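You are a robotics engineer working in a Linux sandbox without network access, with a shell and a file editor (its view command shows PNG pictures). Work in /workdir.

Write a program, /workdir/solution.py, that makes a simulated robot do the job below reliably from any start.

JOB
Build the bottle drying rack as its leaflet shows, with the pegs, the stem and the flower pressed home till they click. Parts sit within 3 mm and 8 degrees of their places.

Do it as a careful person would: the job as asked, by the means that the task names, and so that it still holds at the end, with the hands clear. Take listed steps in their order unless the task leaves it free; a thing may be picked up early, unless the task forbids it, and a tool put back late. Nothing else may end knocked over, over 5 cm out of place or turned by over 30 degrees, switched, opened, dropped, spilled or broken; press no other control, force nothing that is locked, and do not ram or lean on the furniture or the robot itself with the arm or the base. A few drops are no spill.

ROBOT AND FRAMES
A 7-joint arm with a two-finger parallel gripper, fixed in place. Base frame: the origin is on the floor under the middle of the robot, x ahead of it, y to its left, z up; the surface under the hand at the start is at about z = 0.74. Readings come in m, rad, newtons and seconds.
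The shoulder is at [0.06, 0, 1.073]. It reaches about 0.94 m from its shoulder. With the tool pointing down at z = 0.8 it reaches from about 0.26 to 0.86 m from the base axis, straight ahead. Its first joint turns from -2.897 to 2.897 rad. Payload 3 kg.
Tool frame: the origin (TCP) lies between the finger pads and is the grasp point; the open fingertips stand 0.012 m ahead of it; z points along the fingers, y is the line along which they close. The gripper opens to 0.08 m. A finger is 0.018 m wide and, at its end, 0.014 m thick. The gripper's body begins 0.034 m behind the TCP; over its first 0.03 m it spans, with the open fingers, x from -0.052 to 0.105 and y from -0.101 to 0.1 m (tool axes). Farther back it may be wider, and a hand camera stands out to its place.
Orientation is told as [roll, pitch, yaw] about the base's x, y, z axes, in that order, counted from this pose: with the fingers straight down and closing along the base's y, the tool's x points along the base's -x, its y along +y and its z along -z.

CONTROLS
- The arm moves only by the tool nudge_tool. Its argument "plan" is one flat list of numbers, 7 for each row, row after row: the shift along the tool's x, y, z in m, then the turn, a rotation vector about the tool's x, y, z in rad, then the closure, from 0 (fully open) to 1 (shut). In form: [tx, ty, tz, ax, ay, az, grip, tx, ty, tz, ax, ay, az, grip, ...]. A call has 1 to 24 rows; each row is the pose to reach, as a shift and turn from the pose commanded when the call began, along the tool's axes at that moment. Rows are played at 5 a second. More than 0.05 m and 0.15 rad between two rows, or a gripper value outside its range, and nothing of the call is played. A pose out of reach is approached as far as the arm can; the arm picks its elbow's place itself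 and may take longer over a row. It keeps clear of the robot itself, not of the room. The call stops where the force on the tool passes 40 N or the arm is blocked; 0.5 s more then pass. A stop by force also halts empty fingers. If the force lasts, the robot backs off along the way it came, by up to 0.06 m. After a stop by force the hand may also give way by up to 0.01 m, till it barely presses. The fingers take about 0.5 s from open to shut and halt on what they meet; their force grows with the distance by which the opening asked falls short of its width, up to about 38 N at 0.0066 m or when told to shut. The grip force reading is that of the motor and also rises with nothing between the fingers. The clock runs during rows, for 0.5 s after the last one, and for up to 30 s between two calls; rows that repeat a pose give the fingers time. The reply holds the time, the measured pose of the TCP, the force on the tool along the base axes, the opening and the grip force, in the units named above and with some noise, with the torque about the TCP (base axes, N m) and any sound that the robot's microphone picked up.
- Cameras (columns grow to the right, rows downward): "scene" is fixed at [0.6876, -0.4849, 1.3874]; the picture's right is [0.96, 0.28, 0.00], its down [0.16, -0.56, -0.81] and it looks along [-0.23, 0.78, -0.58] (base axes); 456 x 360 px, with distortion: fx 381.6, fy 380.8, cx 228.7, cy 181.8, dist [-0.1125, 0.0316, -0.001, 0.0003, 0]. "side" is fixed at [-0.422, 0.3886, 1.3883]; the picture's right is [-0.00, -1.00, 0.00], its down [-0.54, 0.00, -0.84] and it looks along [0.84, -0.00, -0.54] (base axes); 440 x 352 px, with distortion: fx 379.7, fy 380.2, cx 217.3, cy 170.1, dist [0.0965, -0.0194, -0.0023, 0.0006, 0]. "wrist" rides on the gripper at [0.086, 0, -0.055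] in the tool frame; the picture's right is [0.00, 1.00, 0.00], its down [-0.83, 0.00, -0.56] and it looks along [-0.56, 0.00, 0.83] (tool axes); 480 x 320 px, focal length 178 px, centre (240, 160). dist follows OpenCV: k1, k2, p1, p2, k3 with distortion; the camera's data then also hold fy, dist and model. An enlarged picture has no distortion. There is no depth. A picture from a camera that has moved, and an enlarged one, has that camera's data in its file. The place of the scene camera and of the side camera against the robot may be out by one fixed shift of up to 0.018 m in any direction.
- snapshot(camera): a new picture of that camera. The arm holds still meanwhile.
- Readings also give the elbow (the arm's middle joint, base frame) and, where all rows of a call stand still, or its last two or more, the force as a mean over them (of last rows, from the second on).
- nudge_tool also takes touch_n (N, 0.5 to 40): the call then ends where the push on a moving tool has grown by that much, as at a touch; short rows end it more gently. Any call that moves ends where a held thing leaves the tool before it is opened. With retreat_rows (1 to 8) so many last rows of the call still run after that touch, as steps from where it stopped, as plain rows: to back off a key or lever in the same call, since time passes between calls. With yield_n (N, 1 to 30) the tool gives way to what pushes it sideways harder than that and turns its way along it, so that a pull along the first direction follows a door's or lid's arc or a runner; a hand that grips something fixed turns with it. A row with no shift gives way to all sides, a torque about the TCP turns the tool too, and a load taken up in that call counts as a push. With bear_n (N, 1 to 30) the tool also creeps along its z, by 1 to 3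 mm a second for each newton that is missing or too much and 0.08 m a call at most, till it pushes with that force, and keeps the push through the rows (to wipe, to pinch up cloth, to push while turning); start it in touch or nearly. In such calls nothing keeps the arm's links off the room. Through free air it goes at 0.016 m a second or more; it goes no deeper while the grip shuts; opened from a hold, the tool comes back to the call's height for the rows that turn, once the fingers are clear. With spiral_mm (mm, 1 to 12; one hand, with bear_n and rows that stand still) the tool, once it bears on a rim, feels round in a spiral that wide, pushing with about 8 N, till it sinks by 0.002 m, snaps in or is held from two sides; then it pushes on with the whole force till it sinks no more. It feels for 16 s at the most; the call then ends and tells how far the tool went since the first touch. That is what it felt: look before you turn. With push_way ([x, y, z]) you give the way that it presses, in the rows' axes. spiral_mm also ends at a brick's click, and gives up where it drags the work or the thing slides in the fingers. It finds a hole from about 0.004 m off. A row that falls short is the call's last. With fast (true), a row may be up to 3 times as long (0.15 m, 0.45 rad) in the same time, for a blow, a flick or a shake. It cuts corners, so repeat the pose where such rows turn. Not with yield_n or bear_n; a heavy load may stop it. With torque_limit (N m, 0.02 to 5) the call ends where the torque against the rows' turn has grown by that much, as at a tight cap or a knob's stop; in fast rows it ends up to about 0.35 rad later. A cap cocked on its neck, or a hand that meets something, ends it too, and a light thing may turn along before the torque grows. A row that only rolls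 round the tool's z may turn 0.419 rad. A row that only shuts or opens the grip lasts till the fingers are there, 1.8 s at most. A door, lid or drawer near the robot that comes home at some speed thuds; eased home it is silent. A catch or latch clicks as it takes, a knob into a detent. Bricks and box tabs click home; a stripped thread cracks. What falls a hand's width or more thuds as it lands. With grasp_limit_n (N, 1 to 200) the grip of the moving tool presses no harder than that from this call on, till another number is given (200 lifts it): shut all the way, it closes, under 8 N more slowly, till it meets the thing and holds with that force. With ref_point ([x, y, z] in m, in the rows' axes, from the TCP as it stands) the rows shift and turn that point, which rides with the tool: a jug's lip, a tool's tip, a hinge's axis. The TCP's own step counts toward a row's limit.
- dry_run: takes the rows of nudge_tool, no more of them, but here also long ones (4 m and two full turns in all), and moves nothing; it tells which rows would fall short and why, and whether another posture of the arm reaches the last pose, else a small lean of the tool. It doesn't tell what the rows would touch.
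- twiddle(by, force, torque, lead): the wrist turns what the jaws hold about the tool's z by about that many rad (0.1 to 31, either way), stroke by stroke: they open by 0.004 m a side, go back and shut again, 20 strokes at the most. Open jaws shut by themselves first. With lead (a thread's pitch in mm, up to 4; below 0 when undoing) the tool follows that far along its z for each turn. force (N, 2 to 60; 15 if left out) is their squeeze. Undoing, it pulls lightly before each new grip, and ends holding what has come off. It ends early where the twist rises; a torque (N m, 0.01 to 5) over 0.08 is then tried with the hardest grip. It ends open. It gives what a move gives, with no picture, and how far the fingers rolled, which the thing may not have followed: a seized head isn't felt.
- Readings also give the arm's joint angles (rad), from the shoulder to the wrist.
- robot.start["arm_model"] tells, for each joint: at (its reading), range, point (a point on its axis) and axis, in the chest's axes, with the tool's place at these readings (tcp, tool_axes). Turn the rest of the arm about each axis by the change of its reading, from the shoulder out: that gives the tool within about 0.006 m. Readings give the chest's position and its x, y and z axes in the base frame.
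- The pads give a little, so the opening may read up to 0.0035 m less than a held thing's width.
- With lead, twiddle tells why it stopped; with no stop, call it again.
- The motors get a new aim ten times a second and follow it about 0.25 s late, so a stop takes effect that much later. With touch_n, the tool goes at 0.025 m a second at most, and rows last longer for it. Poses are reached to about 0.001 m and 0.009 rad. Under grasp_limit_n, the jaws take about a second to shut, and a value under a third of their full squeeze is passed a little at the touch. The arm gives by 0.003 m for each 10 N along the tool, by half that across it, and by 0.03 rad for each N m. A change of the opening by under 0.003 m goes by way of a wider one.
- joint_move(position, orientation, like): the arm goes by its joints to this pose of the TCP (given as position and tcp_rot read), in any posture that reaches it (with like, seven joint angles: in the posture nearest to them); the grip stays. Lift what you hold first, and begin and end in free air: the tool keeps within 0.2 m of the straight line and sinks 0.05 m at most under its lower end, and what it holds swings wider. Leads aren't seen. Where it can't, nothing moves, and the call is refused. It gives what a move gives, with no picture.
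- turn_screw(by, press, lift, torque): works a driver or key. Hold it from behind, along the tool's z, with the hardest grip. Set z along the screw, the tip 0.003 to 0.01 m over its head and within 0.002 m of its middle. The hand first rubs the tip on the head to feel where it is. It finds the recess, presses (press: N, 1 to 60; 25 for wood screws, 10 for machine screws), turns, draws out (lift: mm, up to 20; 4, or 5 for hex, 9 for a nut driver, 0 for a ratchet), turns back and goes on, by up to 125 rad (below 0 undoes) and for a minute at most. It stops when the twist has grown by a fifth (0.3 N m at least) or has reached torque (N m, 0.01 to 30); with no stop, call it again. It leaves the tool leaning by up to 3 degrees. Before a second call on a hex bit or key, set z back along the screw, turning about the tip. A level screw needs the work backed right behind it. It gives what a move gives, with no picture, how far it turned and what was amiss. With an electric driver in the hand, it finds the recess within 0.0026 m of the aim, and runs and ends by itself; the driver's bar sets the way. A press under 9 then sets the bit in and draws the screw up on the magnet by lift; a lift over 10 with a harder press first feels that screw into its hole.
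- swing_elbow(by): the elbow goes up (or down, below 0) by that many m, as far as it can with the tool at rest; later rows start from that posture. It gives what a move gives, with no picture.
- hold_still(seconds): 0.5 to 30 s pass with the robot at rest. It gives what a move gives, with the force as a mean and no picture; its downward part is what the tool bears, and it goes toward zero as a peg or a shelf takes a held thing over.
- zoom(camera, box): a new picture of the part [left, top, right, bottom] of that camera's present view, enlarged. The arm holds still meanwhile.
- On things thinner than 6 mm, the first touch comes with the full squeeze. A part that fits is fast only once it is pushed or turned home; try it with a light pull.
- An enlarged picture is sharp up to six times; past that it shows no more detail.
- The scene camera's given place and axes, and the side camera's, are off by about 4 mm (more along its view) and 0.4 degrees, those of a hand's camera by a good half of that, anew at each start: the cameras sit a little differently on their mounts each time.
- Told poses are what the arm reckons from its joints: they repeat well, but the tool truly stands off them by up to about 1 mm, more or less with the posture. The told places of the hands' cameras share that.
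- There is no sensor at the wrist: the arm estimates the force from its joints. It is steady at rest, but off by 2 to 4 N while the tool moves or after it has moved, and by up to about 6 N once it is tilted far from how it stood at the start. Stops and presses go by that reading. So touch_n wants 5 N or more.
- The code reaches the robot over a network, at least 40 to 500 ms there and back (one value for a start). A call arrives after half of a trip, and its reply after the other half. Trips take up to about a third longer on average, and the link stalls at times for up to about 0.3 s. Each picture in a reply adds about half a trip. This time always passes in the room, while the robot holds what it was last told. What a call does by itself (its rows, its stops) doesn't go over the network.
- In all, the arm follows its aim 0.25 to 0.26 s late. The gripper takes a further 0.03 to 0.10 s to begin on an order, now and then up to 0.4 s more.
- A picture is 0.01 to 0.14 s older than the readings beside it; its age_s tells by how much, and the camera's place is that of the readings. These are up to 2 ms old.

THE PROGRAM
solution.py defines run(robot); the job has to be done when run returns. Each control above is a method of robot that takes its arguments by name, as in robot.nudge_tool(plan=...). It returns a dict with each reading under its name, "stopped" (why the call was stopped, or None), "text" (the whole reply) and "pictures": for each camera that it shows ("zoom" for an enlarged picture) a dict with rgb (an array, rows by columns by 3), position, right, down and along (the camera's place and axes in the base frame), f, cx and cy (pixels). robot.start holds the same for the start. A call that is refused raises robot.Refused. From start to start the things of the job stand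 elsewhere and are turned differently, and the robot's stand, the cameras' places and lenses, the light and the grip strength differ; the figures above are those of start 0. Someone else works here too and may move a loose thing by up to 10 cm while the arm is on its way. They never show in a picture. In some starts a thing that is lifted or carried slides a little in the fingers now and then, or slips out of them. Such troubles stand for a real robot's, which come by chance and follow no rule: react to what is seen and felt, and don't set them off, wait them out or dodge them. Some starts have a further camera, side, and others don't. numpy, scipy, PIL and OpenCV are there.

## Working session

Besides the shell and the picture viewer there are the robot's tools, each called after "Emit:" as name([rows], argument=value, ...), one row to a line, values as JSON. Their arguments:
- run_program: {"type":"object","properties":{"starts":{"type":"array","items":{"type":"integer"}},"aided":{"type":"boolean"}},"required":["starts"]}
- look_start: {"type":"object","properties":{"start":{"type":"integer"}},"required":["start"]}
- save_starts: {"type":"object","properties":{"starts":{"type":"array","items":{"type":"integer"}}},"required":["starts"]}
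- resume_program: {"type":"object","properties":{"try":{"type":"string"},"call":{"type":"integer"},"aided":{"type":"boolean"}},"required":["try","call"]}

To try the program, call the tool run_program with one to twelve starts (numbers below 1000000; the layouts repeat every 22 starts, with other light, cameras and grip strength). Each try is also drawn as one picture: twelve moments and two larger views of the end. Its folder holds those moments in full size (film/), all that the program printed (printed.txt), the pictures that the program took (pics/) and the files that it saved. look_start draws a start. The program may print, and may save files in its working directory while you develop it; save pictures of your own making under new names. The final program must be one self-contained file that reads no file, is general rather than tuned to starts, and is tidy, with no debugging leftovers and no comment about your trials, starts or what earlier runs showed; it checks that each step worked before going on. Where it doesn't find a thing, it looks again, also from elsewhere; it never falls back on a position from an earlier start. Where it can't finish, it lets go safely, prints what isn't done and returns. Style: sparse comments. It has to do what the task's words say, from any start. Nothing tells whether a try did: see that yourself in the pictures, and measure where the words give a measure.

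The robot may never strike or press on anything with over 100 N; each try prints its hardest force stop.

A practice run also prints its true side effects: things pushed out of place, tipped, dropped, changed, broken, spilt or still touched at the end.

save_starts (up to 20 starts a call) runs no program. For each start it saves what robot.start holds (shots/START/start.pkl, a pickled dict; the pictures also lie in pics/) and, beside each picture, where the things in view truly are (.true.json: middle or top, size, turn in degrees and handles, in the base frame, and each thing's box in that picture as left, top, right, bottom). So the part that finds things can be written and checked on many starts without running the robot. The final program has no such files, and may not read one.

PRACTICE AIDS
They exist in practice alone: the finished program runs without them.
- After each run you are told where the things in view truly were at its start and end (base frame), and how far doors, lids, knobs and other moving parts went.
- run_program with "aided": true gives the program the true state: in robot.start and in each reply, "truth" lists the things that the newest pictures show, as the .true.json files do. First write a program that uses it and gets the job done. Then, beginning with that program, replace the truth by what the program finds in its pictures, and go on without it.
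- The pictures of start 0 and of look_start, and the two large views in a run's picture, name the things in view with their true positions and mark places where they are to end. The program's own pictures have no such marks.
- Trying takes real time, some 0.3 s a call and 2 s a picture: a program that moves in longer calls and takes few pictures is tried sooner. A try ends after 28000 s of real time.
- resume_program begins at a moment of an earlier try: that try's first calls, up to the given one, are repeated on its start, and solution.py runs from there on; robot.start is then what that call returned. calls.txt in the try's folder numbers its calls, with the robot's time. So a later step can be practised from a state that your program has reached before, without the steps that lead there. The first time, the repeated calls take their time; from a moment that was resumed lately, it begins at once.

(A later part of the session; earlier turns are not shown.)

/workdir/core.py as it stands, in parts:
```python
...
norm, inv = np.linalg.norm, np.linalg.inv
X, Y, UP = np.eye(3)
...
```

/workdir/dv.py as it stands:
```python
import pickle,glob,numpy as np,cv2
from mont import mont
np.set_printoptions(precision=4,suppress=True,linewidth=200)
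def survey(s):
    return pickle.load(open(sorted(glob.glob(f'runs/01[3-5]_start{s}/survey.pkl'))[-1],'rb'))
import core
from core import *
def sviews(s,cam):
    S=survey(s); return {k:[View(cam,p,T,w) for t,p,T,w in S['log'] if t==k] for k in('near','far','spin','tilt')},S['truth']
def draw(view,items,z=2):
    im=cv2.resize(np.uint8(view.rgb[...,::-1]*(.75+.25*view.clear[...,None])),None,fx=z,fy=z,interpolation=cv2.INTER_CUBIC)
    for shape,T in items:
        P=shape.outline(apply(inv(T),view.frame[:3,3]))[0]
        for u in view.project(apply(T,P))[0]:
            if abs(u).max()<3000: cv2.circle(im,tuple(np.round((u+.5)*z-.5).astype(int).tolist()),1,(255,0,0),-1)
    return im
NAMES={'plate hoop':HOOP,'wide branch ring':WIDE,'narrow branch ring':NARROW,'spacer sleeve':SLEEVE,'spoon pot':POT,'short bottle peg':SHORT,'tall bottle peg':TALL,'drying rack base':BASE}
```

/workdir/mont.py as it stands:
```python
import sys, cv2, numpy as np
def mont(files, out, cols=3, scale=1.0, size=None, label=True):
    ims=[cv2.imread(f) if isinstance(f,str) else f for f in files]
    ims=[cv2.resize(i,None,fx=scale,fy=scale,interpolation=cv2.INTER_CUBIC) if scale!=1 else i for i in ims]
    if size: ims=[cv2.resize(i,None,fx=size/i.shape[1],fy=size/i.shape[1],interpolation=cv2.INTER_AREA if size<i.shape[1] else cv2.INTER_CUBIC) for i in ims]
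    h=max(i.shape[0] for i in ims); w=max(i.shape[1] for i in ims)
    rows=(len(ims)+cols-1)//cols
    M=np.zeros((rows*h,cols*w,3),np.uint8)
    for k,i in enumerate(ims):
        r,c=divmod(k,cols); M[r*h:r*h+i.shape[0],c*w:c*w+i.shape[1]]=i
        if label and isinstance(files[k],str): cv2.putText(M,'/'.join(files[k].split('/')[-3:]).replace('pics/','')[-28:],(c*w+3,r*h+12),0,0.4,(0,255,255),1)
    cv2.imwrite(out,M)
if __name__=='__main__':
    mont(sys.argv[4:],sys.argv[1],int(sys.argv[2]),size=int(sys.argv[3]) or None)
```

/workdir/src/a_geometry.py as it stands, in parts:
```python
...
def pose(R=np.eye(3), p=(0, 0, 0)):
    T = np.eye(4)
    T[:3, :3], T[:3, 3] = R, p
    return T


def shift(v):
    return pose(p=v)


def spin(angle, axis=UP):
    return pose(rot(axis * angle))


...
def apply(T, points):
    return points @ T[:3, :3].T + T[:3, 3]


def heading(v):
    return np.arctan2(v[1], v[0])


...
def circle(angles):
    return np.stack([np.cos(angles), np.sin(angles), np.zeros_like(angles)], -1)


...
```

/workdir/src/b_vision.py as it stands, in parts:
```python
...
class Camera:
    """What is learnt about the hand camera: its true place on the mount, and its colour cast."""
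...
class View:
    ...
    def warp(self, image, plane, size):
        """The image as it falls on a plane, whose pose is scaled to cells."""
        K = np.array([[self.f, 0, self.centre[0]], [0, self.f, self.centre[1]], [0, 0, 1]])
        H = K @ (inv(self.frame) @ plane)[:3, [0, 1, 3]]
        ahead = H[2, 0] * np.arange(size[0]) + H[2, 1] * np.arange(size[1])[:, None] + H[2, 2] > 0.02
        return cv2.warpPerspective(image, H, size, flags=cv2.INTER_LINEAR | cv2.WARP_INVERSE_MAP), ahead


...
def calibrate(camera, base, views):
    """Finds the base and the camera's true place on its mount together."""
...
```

View /workdir/v/a.png

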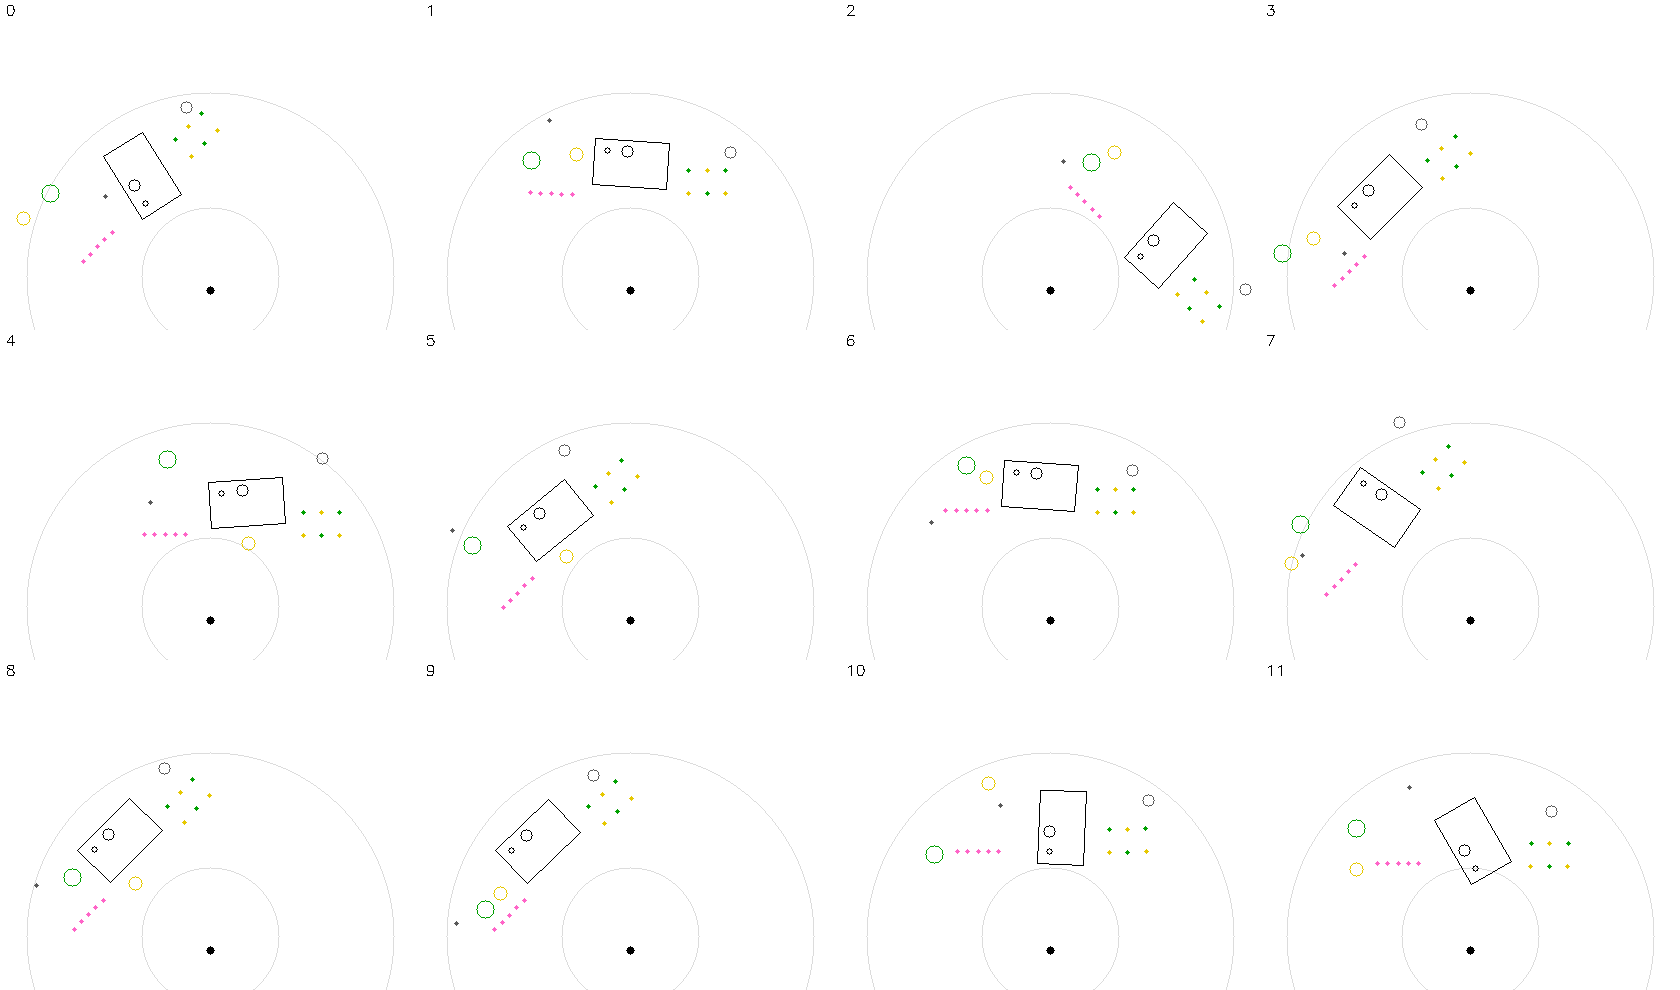

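View /workdir/v/b.png

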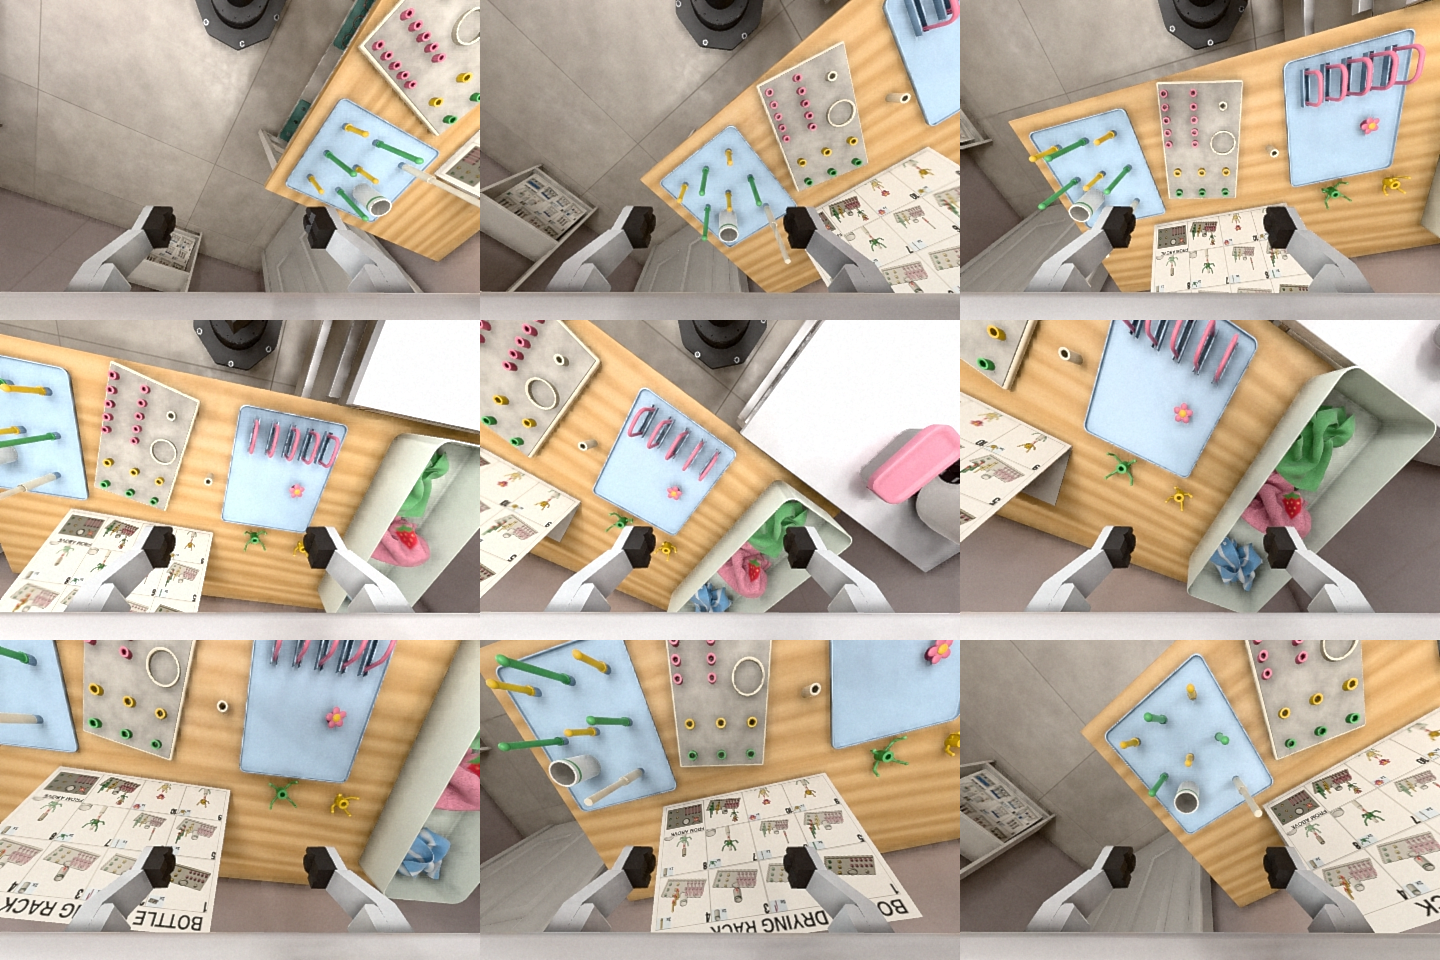

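```bash
cd /workdir && python3 - <<'E'
import pickle,numpy as np
seen=set()
for run in ('009','010','011','012','008','005'):
    try: L=pickle.load(open(f'runs/{run}_start1/log.pkl','rb'))
    except Exception as e: print(run,e); continue
    for n,a,r in L:
        key=(n,str(r.get('stopped'))[:25],str(r.get('heard')))
        if key not in seen:
            seen.add(key); print(run,n,{k:v for k,v in a.items() if k!='plan'},'->',r.get('stopped'),r.get('heard'),'\n   ',r['text'][:700].replace('\n',' | '))
E
cat explib.py | head -80; cat shots/0/pics/000_scene.true.json | head -c 900
```

```text
009 nudge_tool {} -> None None 
    t: 2.3 | position: [0.45, 0.0998, 0.9999] | tcp_rot: [0.003, 0.0, -0.003] | ft_force: [1.2, -0.3, 0.8] | mean force: [0.73, 0.06, 0.86] | wrist_torque: [0.33, 0.14, 0.04] | grip_width: 0.03 | grip_force: 0.0 | joint angles: [0.337, -0.344, -0.089, 2.634, -0.037, 0.85, 0.281] | elbow: [0.0349, -0.017, 1.3981] | joints allow a turn about the tool's z of: [1.92, -4.712] | chest position: [0.0, -0.0001, 1.0732] | chest axes: [[1.0, 0.0, 0.0], [0.0, 1.0, 0.0], [0.0, 0.0, 1.0]]
009 zoom {'camera': 'scene', 'box': [183.95099330082252, 109.40684092657673, 259.9509933008225, 169.40684092657673]} -> None None 
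    5.94 times; it has an f, cx and cy of its own
009 nudge_tool {} -> None snap 
    t: 75.6 | position: [0.4787, -0.0638, 0.825] | tcp_rot: [0.0, 0.002, -1.571] | ft_force: [1.4, 2.5, 9.6] | mean force: [1.08, 1.65, 9.59] | wrist_torque: [0.08, 0.34, 0.24] | grip_width: 0.0116 | grip_force: 38.8 | joint angles: [-0.072, 0.175, -0.072, 2.646, 0.047, 0.323, 1.382] | elbow: [0.195, -0.0159, 1.3701] | joints allow a turn about the tool's z of: [1.396, -5.76] | chest position: [-0.0001, 0.0, 1.0732] | chest axes: [[1.0, 0.0, 0.0001], [0.0, 1.0, -0.0001], [-0.0001, 0.0001, 1.0]] | heard: snap
011 snapshot {'camera': 'wrist'} -> None None 
    taken
011 nudge_tool {'touch_n': 6} -> stopped in row 1: the force on the tool changed by as much as was asked; the commanded pose now lies on the row's line, as far along as the tool got None 
    t: 121.3 | position: [0.6062, 0.0989, 0.9842] | tcp_rot: [-0.004, 0.002, -0.07] | ft_force: [-2.0, -0.4, 0.5] | wrist_torque: [0.24, -0.28, 0.15] | grip_width: 0.0201 | grip_force: 39.0 | joint angles: [0.307, 0.126, -0.129, 2.149, 0.017, 0.871, 0.237] | elbow: [0.1779, 0.026, 1.376] | joints allow a turn about the tool's z of: [1.745, -3.84] | chest position: [-0.0001, -0.0001, 1.0732] | chest axes: [[1.0, 0.0, 0.0001], [0.0, 1.0, 0.0], [-0.0001, 0.0, 1.0]] | stopped in row 1: the force on the tool changed by as much as was asked; the commanded pose now lies on the row's line, as far along as the tool got
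008 hold_still {'seconds': 1} -> None None 
    t: 8.8 | position: [0.55, 0.1001, 0.9494] | tcp_rot: [0.0, 0.0, 0.298] | ft_force: [1.2, -1.1, -0.2] | mean force: [1.26, -0.99, 0.06] | wrist_torque: [0.17, 0.23, -0.07] | grip_width: 0.08 | grip_force: 0.1 | joint angles: [0.393, 0.035, -0.192, 2.372, 0.01, 0.735, -0.105] | elbow: [0.1508, 0.0211, 1.386] | chest position: [0.0, -0.0001, 1.0732] | chest axes: [[1.0, 0.0, 0.0], [0.0, 1.0, 0.0], [0.0, 0.0, 1.0]]
import numpy as np, cv2, pickle, time
from scipy.spatial.transform import Rotation as Rot
R0=np.diag([-1.,1,-1])
def Rz(a): return Rot.from_euler('z',a).as_matrix()
def down(yaw,tilt=0.):
    return Rz(yaw)@R0@Rot.from_euler('y',tilt).as_matrix()
class Arm:
    def __init__(s,robot):
        s.r=robot; s.last=robot.start; s.grip=1-robot.start['grip_width']/0.08 if robot.start['grip_force']<3 else 1.0; s.grip=float(np.clip(s.grip,0,1)); s.log=[]
    @property
    def p(s): return np.array(s.last['position'])
    @property
    def R(s): return Rot.from_euler('xyz',s.last['tcp_rot']).as_matrix()@R0
    def call(s,name,**k):
        t=time.time()
        r=getattr(s.r,name)(**k)
        if 'position' in r: s.last=r
        s.log.append((name,k,r))
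        return r
    def go(s,p,R=None,step=0.045,grip=None,hold=0,**k):
        if grip is not None: s.grip=grip
        p=np.array(p,float); R=s.R if R is None else R
        while True:
            d=s.R.T@(p-s.p); w=Rot.from_matrix(s.R.T@R).as_rotvec()
            n=int(max(1,np.ceil(np.linalg.norm(d)/step),np.ceil(np.linalg.norm(w)/0.14)))
            m=min(n,24-hold)
            rows=[[*(d*i/n),*(w*i/n),s.grip] for i in range(1,m+1)]
            rows+=[rows[-1]]*hold
            r=s.call('nudge_tool',plan=[float(x) for q in rows for x in q],**k)
            if m==n or r['stopped']: return r
    def zoom(s,cam,P,half,ref=None):
        c=ref
        q=np.array(P)-c['position']; z=q@c['along']
        x,y=q@c['right']/z,q@c['down']/z
        if 'dist' in c:
            k1,k2=c['dist'][:2]; r2=x*x+y*y; g=1+k1*r2+k2*r2*r2; x*=g;y*=g
        u,v=c['cx']+c['f']*x,c['cy']+c['f']*y
        h,w=c['rgb'].shape[:2]; hv=half*h/w
        u=np.clip(u,half,w-half); v=np.clip(v,hv,h-hv)
        return s.call('zoom',camera=cam,box=[float(u-half),float(v-hv),float(u+half),float(v+hv)])['pictures']['zoom']
    def wcam(s):
        c=dict(s.r.start['pictures']['wrist'])
        R=s.R
        c.update(position=s.p+R@[0.086,0,-0.055],right=R@[0,1,0],down=R@[-.827,0,-.562],along=R@[-.562,0,.827])
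        return c
    def wz(s,P,half): return s.zoom('wrist',P,half,s.wcam())
    def sz(s,P,half,cam='scene'): return s.zoom(cam,P,half,s.r.start['pictures'][cam])
    def save(s,f='log.pkl'): pickle.dump(s.log,open(f,'wb'))
def look(a,P,yaw,h,ang,half,tilt=0.):
    R=down(np.radians(yaw),np.radians(tilt)); fw=np.array([np.cos(np.radians(yaw)),np.sin(np.radians(yaw)),0])
    C=np.array(P)+[0,0,h]-fw*h*np.tan(np.radians(ang))
    p=C-R@[0.086,0,-0.055]
    a.go(p,R); r=a.go(p,R,hold=1)
    if r['stopped']: print('STOP',r['text'])
    return a.wz(P,half) if half else None
np.set_printoptions(precision=4,suppress=True,linewidth=200)
class Arm2(Arm):
    def __init__(s,robot):
        super().__init__(robot); s.cp,s.cR=s.p,s.R
    def mv(s,p=None,R=None,w=None,step=0.045,hold=2,tag=None,**k):
        if w is not None: s.grip=1-w/0.08
        p=s.cp if p is None else np.array(p,float); R=s.cR if R is None else R
        while True:
            d=s.cR.T@(p-s.cp); o=Rot.from_matrix(s.cR.T@R).as_rotvec()
            n=int(max(1,np.ceil(np.linalg.norm(d)/step),np.ceil(np.linalg.norm(o)/0.14)))
            m=min(n,24-hold)
            rows=[[*(d*i/n),*(o*i/n),s.grip] for i in range(1,m+1)]
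            rows+=[rows[-1]]*hold
            r=s.call('nudge_tool',plan=[float(x) for q in rows for x in q],**k)
            s.cp,s.cR=s.cp+s.cR@d*m/n,s.cR@Rot.from_rotvec(o*m/n).as_matrix()
            if r['stopped'] or 'bear_n' in k: s.cp,s.cR=s.p,s.R
            if m==n or r['stopped']: break
        if tag or r['stopped']: print(tag,r['position'],r['tcp_rot'],r['ft_force'],r['grip_width'],r['grip_force'],r['stopped'],{a:b for a,b in r.items() if a not in STD})
        return r
STD=['stopped', 'text', 't', 'position', 'tcp_rot', 'ft_force', 'wrist_torque', 'grip_width', 'grip_force', 'joint angles', 'elbow', "joints allow a turn about the tool's z of", 'chest position', 'chest axes', 'truth', 'pictures','mean force']
Z=np.array([0,0,1.])
def B(x,y,z=0): return np.array([.5472,-.0043,0])+Rz(-1.637)@[x,y,z]
{"time_s": 0.0, "things": [{"name": "drying rack base", "centre": [0.496, 0.293, 0.756], "size": [0.32, 0.2, 0.033], "yaw": 32.0, "tilt": 0, "foot_top_z": [0.74, 0.773], "box": [180, 166, 317, 235]}, {"name": "plate hoop", "centre": [0.124, 0.552, 0.782], "size": [0.008, 0.076, 0.077], "yaw": -45.0, "tilt": 3, "foot_top_z": [0.744, 0.821], "box": [147, 114, 169, 134]}, {"name": "plate hoop", "centre": [0.155, 0.52, 0.782], "size": [0.008, 0.076, 0.077], "yaw": -45.0, "tilt": 3, "foot_top_z": [0.744, 0.821], "box": [152, 120, 174, 140]}, {"name": "plate hoop", "centre": [0.187, 0.489, 0.782], "size": [0.008, 0.076, 0.077], "yaw": -45.0, "tilt": 3, "foot_top_z": [0.744, 0.821], "box": [156, 125, 179, 146]}, {"name": "plate hoop", "centre": [0.219, 0.457, 0.782], "size": [0.008, 0.076, 0.077], "yaw": -45.0, "tilt": 3, "foot_top_z": [0.744, 0.821], "box": [161, 131, 184, 152]}, {"name": "pla
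```

```bash
cd /workdir && sed -i 's/^mont(ims\[:6\].*//' t_scan.py && (python3 t_scan.py 1 2 3 4 5 > /tmp/s1.txt 2>&1 & python3 t_scan.py 6 8 9 10 > /tmp/s2.txt 2>&1; wait); cat /tmp/s1.txt /tmp/s2.txt
```

```text
1 leaflet [0.95, 0.72, 0.69] [-0.0064  0.0073] q 0.55 t 1.3
    hoop 0.81/0.69(1) 0.80/0.69(2) 0.79/0.68(2) 0.78/0.71(2) 0.75/0.69(3) | 0.44/0.31(x) 0.44/0.29(x) 0.42/0.32(x) 
    pot 0.48/0.09(x) | 0.42/0.30(x) 0.40/0.13(x) 0.40/0.19(x) 
    short peg 0.81/0.79(1) 0.78/0.78(1) 0.59/0.70(1) | 0.39/0.34(x) 0.37/0.42(x) 0.33/0.42(x) 
    tall peg 0.90/0.79(1) 0.87/0.81(1) 0.86/0.79(2) | 0.33/0.37(x) 0.31/0.32(x) 0.30/0.40(x) 
    stem 0.86/0.66(-1) | 0.58/0.03(-1) 0.55/0.15(-1) 0.52/0.38(-1) 
    wide ring 0.87/0.64(2) | 0.65/0.14(x) 0.61/0.16(x) 0.48/0.19(x) 
    sleeve 0.80/0.69(2) | 0.66/0.27(x) 0.64/0.03(x) 0.63/0.33(x) 
    narrow ring 0.77/0.44(2) | 0.30/0.15(x) 0.29/0.15(x) 0.26/0.14(x) 
    flower 0.61/0.17(-1) | 0.61/0.64(-1) 0.57/0.27(-1) 0.38/0.25(-1) 
t 18.3
2 leaflet [0.94, 0.69, 0.68] [-0.0008  0.0136] q 0.51 t 1.4
    hoop 0.82/0.71(2) 0.79/0.71(1) 0.78/0.68(2) 0.77/0.70(2) 0.69/0.54(3) | 0.45/0.21(x) 0.45/0.24(x) 0.43/0.29(x) 
    pot 0.50/0.16(x) | 0.39/0.26(x) 0.39/0.23(x) 0.39/0.22(x) 
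    short peg 0.76/0.81(1) 0.76/0.78(2) 0.62/0.69(2) | 0.40/0.32(x) 0.33/0.42(x) 0.32/0.38(x) 
    tall peg 0.89/0.80(2) 0.88/0.76(2) 0.82/0.72(2) | 0.31/0.34(x) 0.29/0.40(x) 0.24/0.40(x) 
    stem 0.84/0.69(-1) | 0.56/0.20(-1) 0.52/0.24(-1) 0.52/0.29(-1) 
    wide ring 0.90/0.72(2) | 0.54/0.16(x) 0.43/0.11(x) 0.42/0.10(x) 
    sleeve 0.75/0.71(3) | 0.64/0.10(x) 0.62/0.35(x) 0.58/0.17(x) 
    narrow ring 0.81/0.52(2) | 0.29/0.15(x) 0.29/0.14(x) 0.27/0.15(x) 
    flower 0.55/0.27(-1) | 0.42/0.20(-1) 0.39/0.21(-1) 0.35/0.11(-1) 
t 17.7
3 leaflet [0.94, 0.68, 0.68] [-0.0065  0.0002] q 0.54 t 1.2
    hoop 0.81/0.68(2) 0.81/0.67(1) 0.80/0.71(1) 0.79/0.70(1) 0.78/0.69(2) | 0.47/0.35(x) 0.43/0.32(x) 0.43/0.35(x) 
    pot 0.62/0.57(2) | 0.49/0.09(x) 0.44/0.36(x) 0.39/0.13(x) 
    short peg 0.82/0.77(1) 0.80/0.80(1) 0.67/0.68(1) | 0.43/0.35(x) 0.35/0.41(x) 0.34/0.43(x) 
    tall peg 0.88/0.79(1) 0.87/0.79(2) 0.84/0.77(1) | 0.29/0.41(x) 0.28/0.38(x) 0.27/0.40(x) 
    stem 0.82/0.65(-1) | 0.54/0.14(-1) 0.52/0.14(-1) 0.51/0.36(-1) 
    wide ring 0.82/0.54(2) | 0.67/0.15(x) 0.60/0.15(x) 0.49/0.18(x) 
    sleeve 0.80/0.74(1) | 0.64/0.12(x) 0.60/0.24(x) 0.60/0.30(x) 
    narrow ring 0.80/0.33(2) | 0.34/0.15(x) 0.32/0.15(x) 0.30/0.15(x) 
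    flower 0.63/0.27(-1) | 0.63/0.67(-1) 0.45/0.17(-1) 0.39/0.25(-1) 
t 17.7
4 leaflet [0.95, 0.68, 0.67] [-0.0013  0.0074] q 0.52 t 1.0
    hoop 0.74/0.73(2) 0.73/0.71(3) 0.72/0.61(2) 0.71/0.71(3) 0.70/0.60(4) | 0.48/0.37(x) 0.47/0.30(x) 0.46/0.36(x) 
    pot 0.65/0.71(2) | 0.50/0.12(x) 0.43/0.19(x) 0.41/0.09(x) 
    short peg 0.79/0.79(2) 0.73/0.70(2) 0.68/0.71(2) | 0.45/0.47(x) 0.35/0.43(x) 0.35/0.39(x) 
    tall peg 0.90/0.80(2) 0.87/0.77(2) 0.85/0.79(2) | 0.30/0.29(x) 0.30/0.42(x) 0.29/0.39(x) 
    stem 0.84/0.65(-1) | 0.56/0.12(-1) 0.53/0.20(-1) 0.52/0.14(-1) 
    wide ring 0.81/0.53(2) | 0.56/0.18(x) 0.53/0.28(x) 0.48/0.19(x) 
    sleeve 0.76/0.72(2) | 0.64/0.12(x) 0.63/0.25(x) 0.58/0.28(x) 
    narrow ring 0.91/0.76(2) | 0.29/0.14(x) 0.27/0.14(x) 0.27/0.14(x) 
    flower 0.57/0.19(-1) | 0.55/0.27(-1) 0.53/0.23(-1) 0.42/0.24(-1) 
t 17.3
5 leaflet [0.95, 0.95, 0.67] [ 0.0026 -0.01  ] q 0.54 t 0.8
    hoop 0.75/0.64(1) 0.74/0.75(1) 0.73/0.67(1) 0.71/0.70(0) 0.67/0.71(1) | 0.47/0.28(x) 0.45/0.34(x) 0.43/0.35(x) 
    pot 0.57/0.68(1) | 0.50/0.12(x) 0.44/0.30(x) 0.39/0.20(x) 
    short peg 0.74/0.77(1) 0.72/0.75(1) 0.58/0.69(1) | 0.38/0.44(x) 0.35/0.40(x) 0.34/0.41(x) 
    tall peg 0.85/0.73(1) 0.85/0.80(1) 0.84/0.78(1) | 0.32/0.42(x) 0.29/0.41(x) 0.29/0.40(x) 
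    stem 0.79/0.65(-1) | 0.54/0.13(-1) 0.53/0.17(-1) 0.53/0.43(-1) 
    wide ring 0.83/0.54(1) | 0.63/0.23(x) 0.59/0.17(x) 0.49/0.19(x) 
    sleeve 0.68/0.66(1) | 0.64/0.14(x) 0.61/0.30(x) 0.56/0.27(x) 
    narrow ring 0.92/0.74(0) | 0.27/0.14(x) 0.26/0.13(x) 0.25/0.13(x) 
    flower 0.60/0.68(-1) | 0.59/0.25(-1) 0.58/0.17(-1) 0.38/0.26(-1) 
t 9.8
6 leaflet [0.94, 0.7, 0.69] [-0.0058  0.0052] q 0.56 t 1.4
    hoop 0.74/0.70(2) 0.72/0.69(2) 0.71/0.73(2) 0.71/0.69(2) 0.70/0.68(2) | 0.44/0.26(x) 0.39/0.32(20) 0.39/0.31(x) 
    pot 0.52/0.68(2) | 0.50/0.15(x) 0.42/0.21(x) 0.40/0.14(x) 
    short peg 0.81/0.79(1) 0.79/0.82(2) 0.73/0.74(1) | 0.37/0.33(x) 0.33/0.43(x) 0.28/0.40(x) 
    tall peg 0.88/0.81(1) 0.88/0.80(1) 0.85/0.78(1) | 0.29/0.41(x) 0.28/0.40(x) 0.28/0.40(x) 
    stem 0.87/0.67(-1) | 0.58/0.15(-1) 0.50/0.11(-1) 0.50/0.12(-1) 
    wide ring 0.85/0.64(2) | 0.65/0.25(x) 0.60/0.14(x) 0.40/0.12(x) 
    sleeve 0.76/0.72(1) | 0.64/0.10(x) 0.62/0.24(x) 0.58/0.32(x) 
    narrow ring 0.75/0.41(2) | 0.29/0.14(x) 0.24/0.13(x) 0.23/0.11(x) 
    flower 0.64/0.66(-1) | 0.53/0.24(-1) 0.40/0.20(-1) 0.34/0.26(-1) 
t 18.2
8 leaflet [0.92, 0.68, 0.63] [0.0041 0.0056] q 0.56 t 1.3
    hoop 0.75/0.74(2) 0.74/0.73(1) 0.72/0.70(1) 0.70/0.72(1) 0.67/0.73(1) | 0.42/0.38(x) 0.41/0.36(x) 0.39/0.30(x) 
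    pot 0.57/0.59(1) | 0.50/0.06(x) 0.44/0.19(x) 0.42/0.37(x) 
    short peg 0.84/0.81(1) 0.80/0.76(1) 0.77/0.73(1) | 0.45/0.36(x) 0.33/0.43(x) 0.32/0.42(x) 
    tall peg 0.90/0.80(1) 0.89/0.80(1) 0.85/0.80(1) | 0.28/0.42(x) 0.28/0.41(x) 0.26/0.38(x) 
    stem 0.83/0.67(-1) | 0.52/0.09(-1) 0.51/0.15(-1) 0.50/0.13(-1) 
    wide ring 0.89/0.72(1) | 0.63/0.22(x) 0.61/0.15(x) 0.48/0.22(x) 
    sleeve 0.78/0.70(2) | 0.64/0.08(x) 0.62/0.21(x) 0.59/0.27(x) 
    narrow ring 0.91/0.79(1) | 0.35/0.16(x) 0.35/0.16(x) 0.32/0.15(x) 
    flower 0.64/0.29(-1) | 0.64/0.69(-1) 0.42/0.26(-1) 0.31/0.16(-1) 
t 17.8
9 leaflet [0.95, 0.72, 0.7] [-0.0093  0.0003] q 0.55 t 1.2
    hoop 0.71/0.67(3) 0.71/0.72(2) 0.71/0.70(2) 0.70/0.70(3) 0.69/0.72(3) | 0.40/0.25(x) 0.39/0.28(x) 0.38/0.31(x) 
    pot 0.59/0.57(3) | 0.50/0.09(x) 0.42/0.32(x) 0.40/0.40(x) 
    short peg 0.82/0.77(3) 0.77/0.74(3) 0.77/0.80(2) | 0.30/0.41(x) 0.29/0.31(x) 0.28/0.39(x) 
    tall peg 0.89/0.80(2) 0.87/0.79(2) 0.84/0.79(2) | 0.32/0.35(x) 0.28/0.43(x) 0.27/0.39(x) 
    stem 0.86/0.68(-1) | 0.53/0.14(-1) 0.53/0.16(-1) 0.50/0.10(-1) 
    wide ring 0.87/0.68(3) | 0.61/0.15(x) 0.59/0.21(x) 0.47/0.23(x) 
    sleeve 0.76/0.72(3) | 0.64/0.09(x) 0.58/0.27(x) 0.58/0.10(x) 
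    narrow ring 0.64/0.46(2) | 0.31/0.15(x) 0.26/0.10(x) 0.26/0.14(x) 
    flower 0.60/0.20(-1) | 0.59/0.66(-1) 0.58/0.28(-1) 0.50/0.28(-1) 
t 18.7
10 leaflet [0.94, 0.68, 0.67] [-0.0034  0.0052] q 0.55 t 1.5
    hoop 0.74/0.70(1) 0.71/0.68(2) 0.70/0.74(2) 0.70/0.74(1) 0.69/0.77(1) | 0.48/0.20(x) 0.45/0.31(x) 0.43/0.40(x) 
    pot 0.50/0.10(x) | 0.45/0.25(x) 0.41/0.37(x) 0.40/0.21(x) 
    short peg 0.83/0.82(2) 0.79/0.78(2) 0.65/0.68(3) | 0.37/0.33(x) 0.27/0.38(x) 0.27/0.37(x) 
    tall peg 0.90/0.81(2) 0.88/0.80(2) 0.83/0.74(2) | 0.27/0.26(x) 0.24/0.40(x) 0.23/0.40(x) 
    stem 0.86/0.67(-1) | 0.55/0.12(-1) 0.52/0.16(-1) 0.51/0.12(-1) 
    wide ring 0.85/0.70(2) | 0.43/0.11(x) 0.40/0.13(x) 0.40/0.12(x) 
    sleeve 0.78/0.67(1) | 0.64/0.11(x) 0.60/0.35(x) 0.57/0.21(x) 
    narrow ring 0.83/0.67(2) | 0.26/0.12(x) 0.25/0.14(x) 0.25/0.14(x) 
    flower 0.64/0.69(-1) | 0.32/0.26(-1) 0.32/0.09(-1) 0.31/0.20(-1) 
t 16.6
```

```bash
cd /workdir && python3 - <<'E'
from dv import *
ims=[]
for s in (2,4):
    S=survey(s); L=[p['rgb'][...,::-1] for t,p,T,w in S['log'] if t in('near','far')]
    ims+=[L[i] for i in (1,2,3,5,6,8)]
mont(ims,'v/b.png',3)
E
```

```text
(no output)
```

View /workdir/v/b.png

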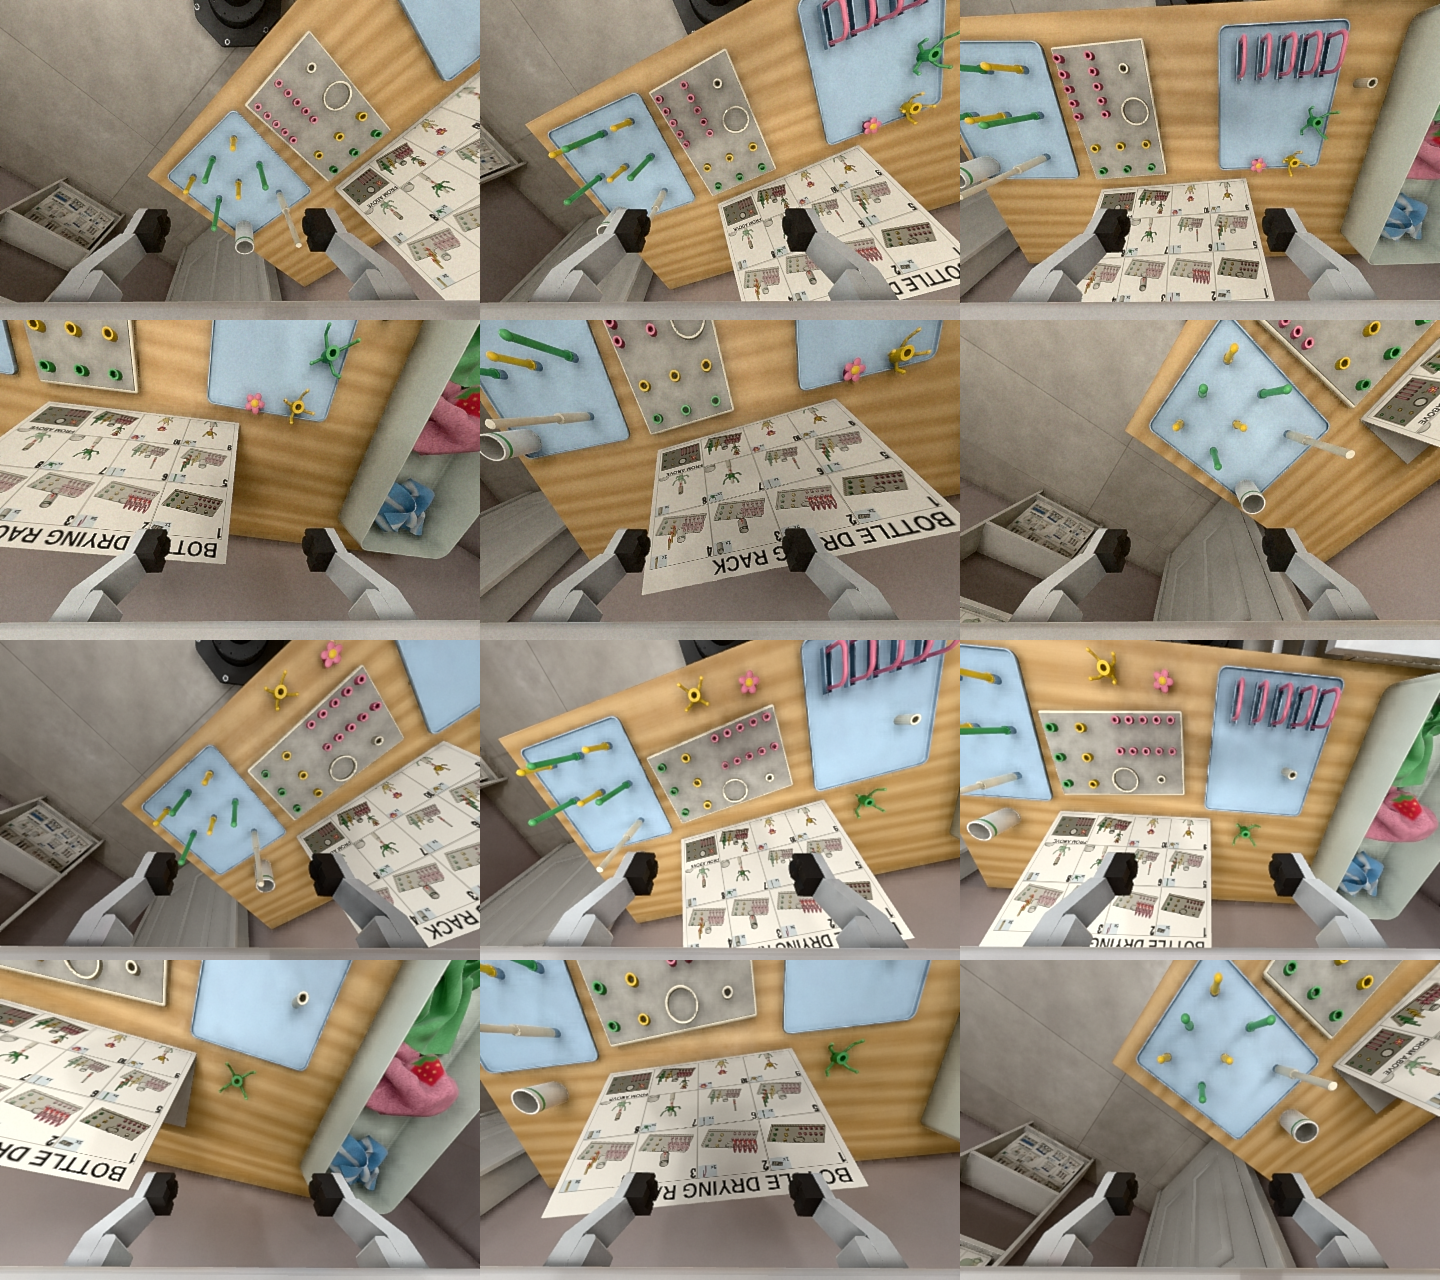

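```bash
cd /workdir && cat > t_cache.py <<'E'
from dv import *
out={}
for s in range(12):
    cam=Camera(); V,truth=sviews(s,cam)
    b=[t for t in truth if 'base' in t['name']][0]; B0=shift(np.r_[b['centre'][:2],.74])@spin(np.radians(b['yaw']))
    B,q=calibrate(cam,B0,V['spin']+V['tilt']+V['far']); out[s]=(cam.mount,cam.grey,B); print(s,q,cam.grey)
pickle.dump(out,open('calib.pkl','wb'))
E
python3 t_cache.py; cat >> dv.py <<'E'
def cviews(s):
    cam=Camera(); cam.mount,cam.grey,B=pickle.load(open('calib.pkl','rb'))[s]
    V,truth=sviews(s,cam); return V['near']+V['far'],B,truth
def cmap(v):
    im=v.colours@np.array([[200,80,255],[0,200,0],[0,220,255],[255,255,255]],np.float32)+v.bare[...,None]*np.array([90,40,0])
    return np.uint8(np.clip(im,0,255))
E
python3 - <<'E'
import os; os.chdir('/workdir')
import sys; sys.path.insert(0,'.')
from dv import *
ims=[]
for s,i in ((2,8),(1,8),(10,8),(4,1)):
    vs,B,truth=cviews(s); v=vs[i]
    ims+=[np.uint8(v.rgb[...,::-1]),cmap(v),cmap(vs[1 if i==8 else 2])]
mont(ims,'v/b.png',3)
E
```

```text
0 0.8094030439611357 [1.0492 1.     0.9307]
1 0.8403471073681116 [1.0605 1.     0.9221]
2 0.828482800172007 [1.0549 1.     0.8901]
3 0.8347427751719174 [1.0762 1.     0.919 ]
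4 0.8377424609604196 [1.0392 1.     0.9267]
5 0.8319155752584604 [1.1128 1.     0.8858]
6 0.8339911780931014 [1.0946 1.     0.9373]
7 0.805679519129987 [1.0766 1.     0.9625]
8 0.8324558844045927 [1.1135 1.     0.9065]
9 0.8217769036388458 [1.0695 1.     0.9324]
10 0.8185465813009449 [1.1512 1.     0.8692]
11 0.7949406785795696 [1.0591 1.     0.928 ]
```

View /workdir/v/b.png

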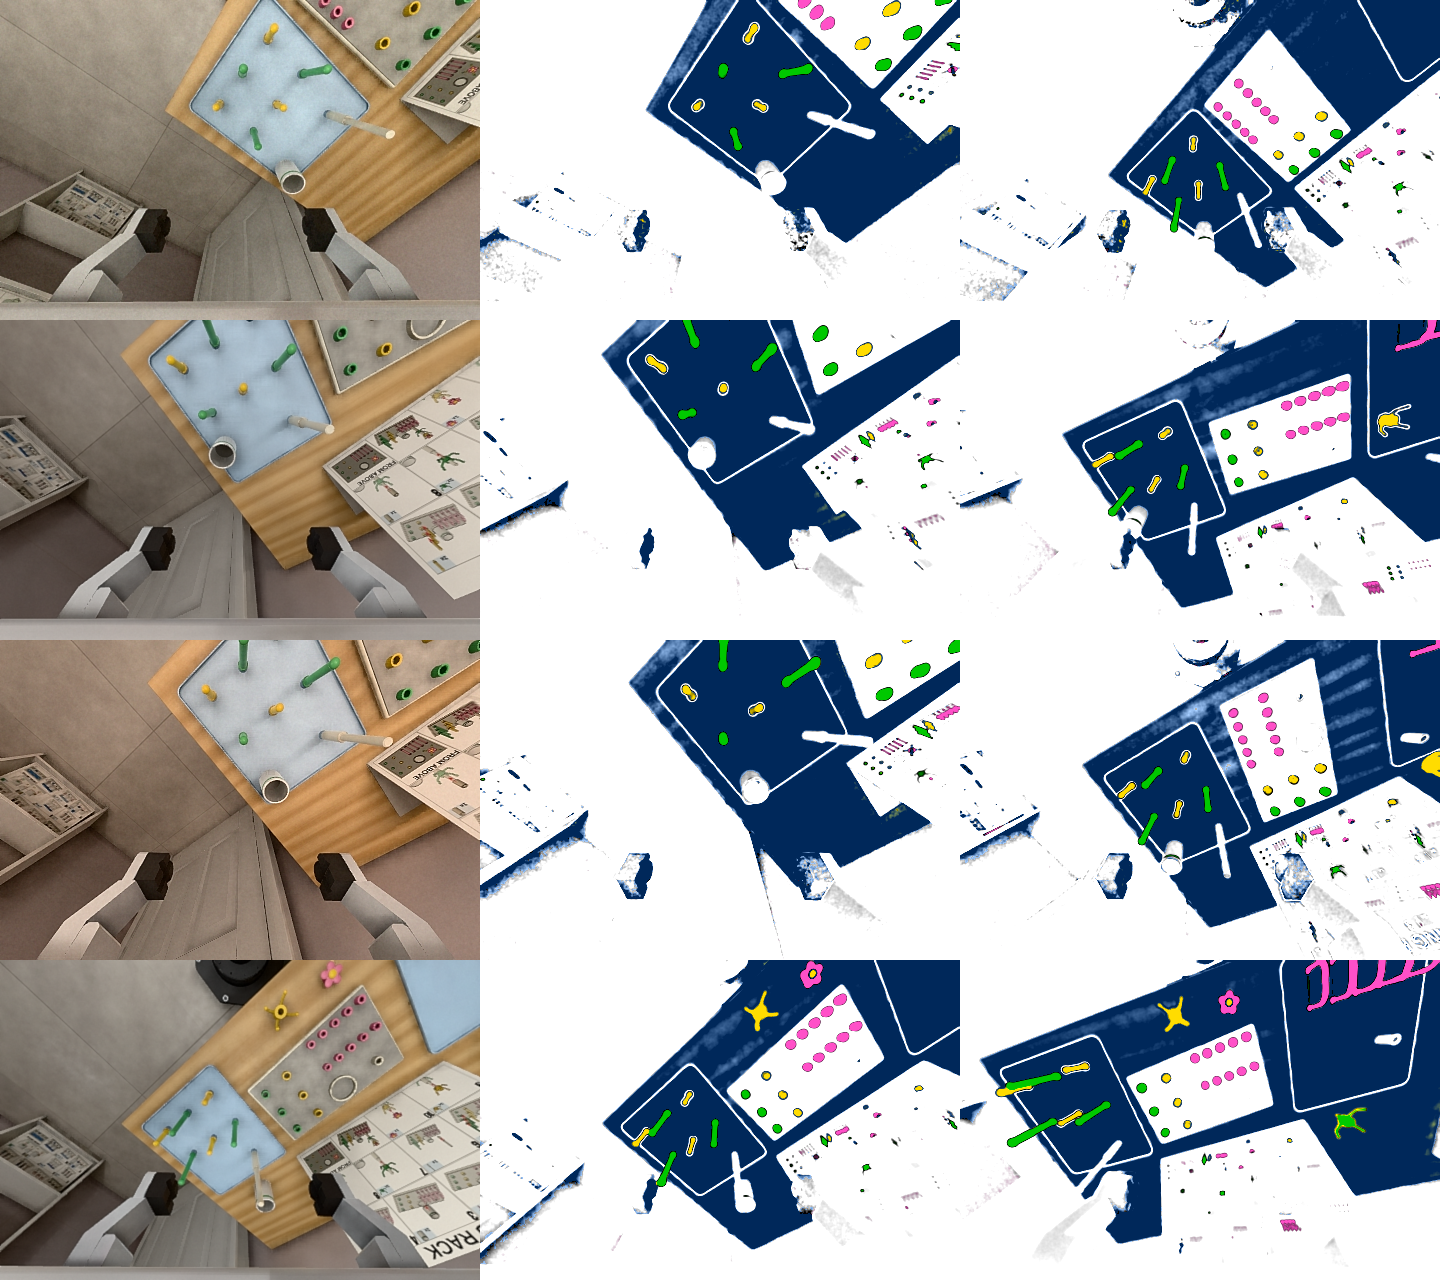

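```bash
cd /workdir && cat > t_carve.py <<'E'
from dv import *
ims=[]
for s in (0,1,2,4,9,10):
    vs,B,truth=cviews(s); az=heading(B[:,3]); st=.005; cells=(190,320)
    fr=spin(az)@shift([.1,-.8,0]); row=[]
    for z in (.742,.80,.86):
        plane=fr@pose(np.diag([st,st,1]),UP*z); votes=0; seen=0
        for v in vs:
            bare=cv2.erode(np.float32(v.bare)*v.clear,np.ones((3,3)))
            w,ahead=v.warp(bare,plane,cells); votes=votes+w*ahead
        im=np.uint8(np.clip(votes,0,2)*100)[...,None].repeat(3,2)
        for t in truth:
            q=apply(inv(plane),np.array(t['centre'])); cv2.circle(im,(int(q[0]),int(q[1])),2,(0,0,255),-1)
        ims.append(im.transpose(1,0,2)[::-1,::-1].copy())
mont(ims,'v/b.png',3,size=480)
E
python3 t_carve.py
```

```text
(no output)
```

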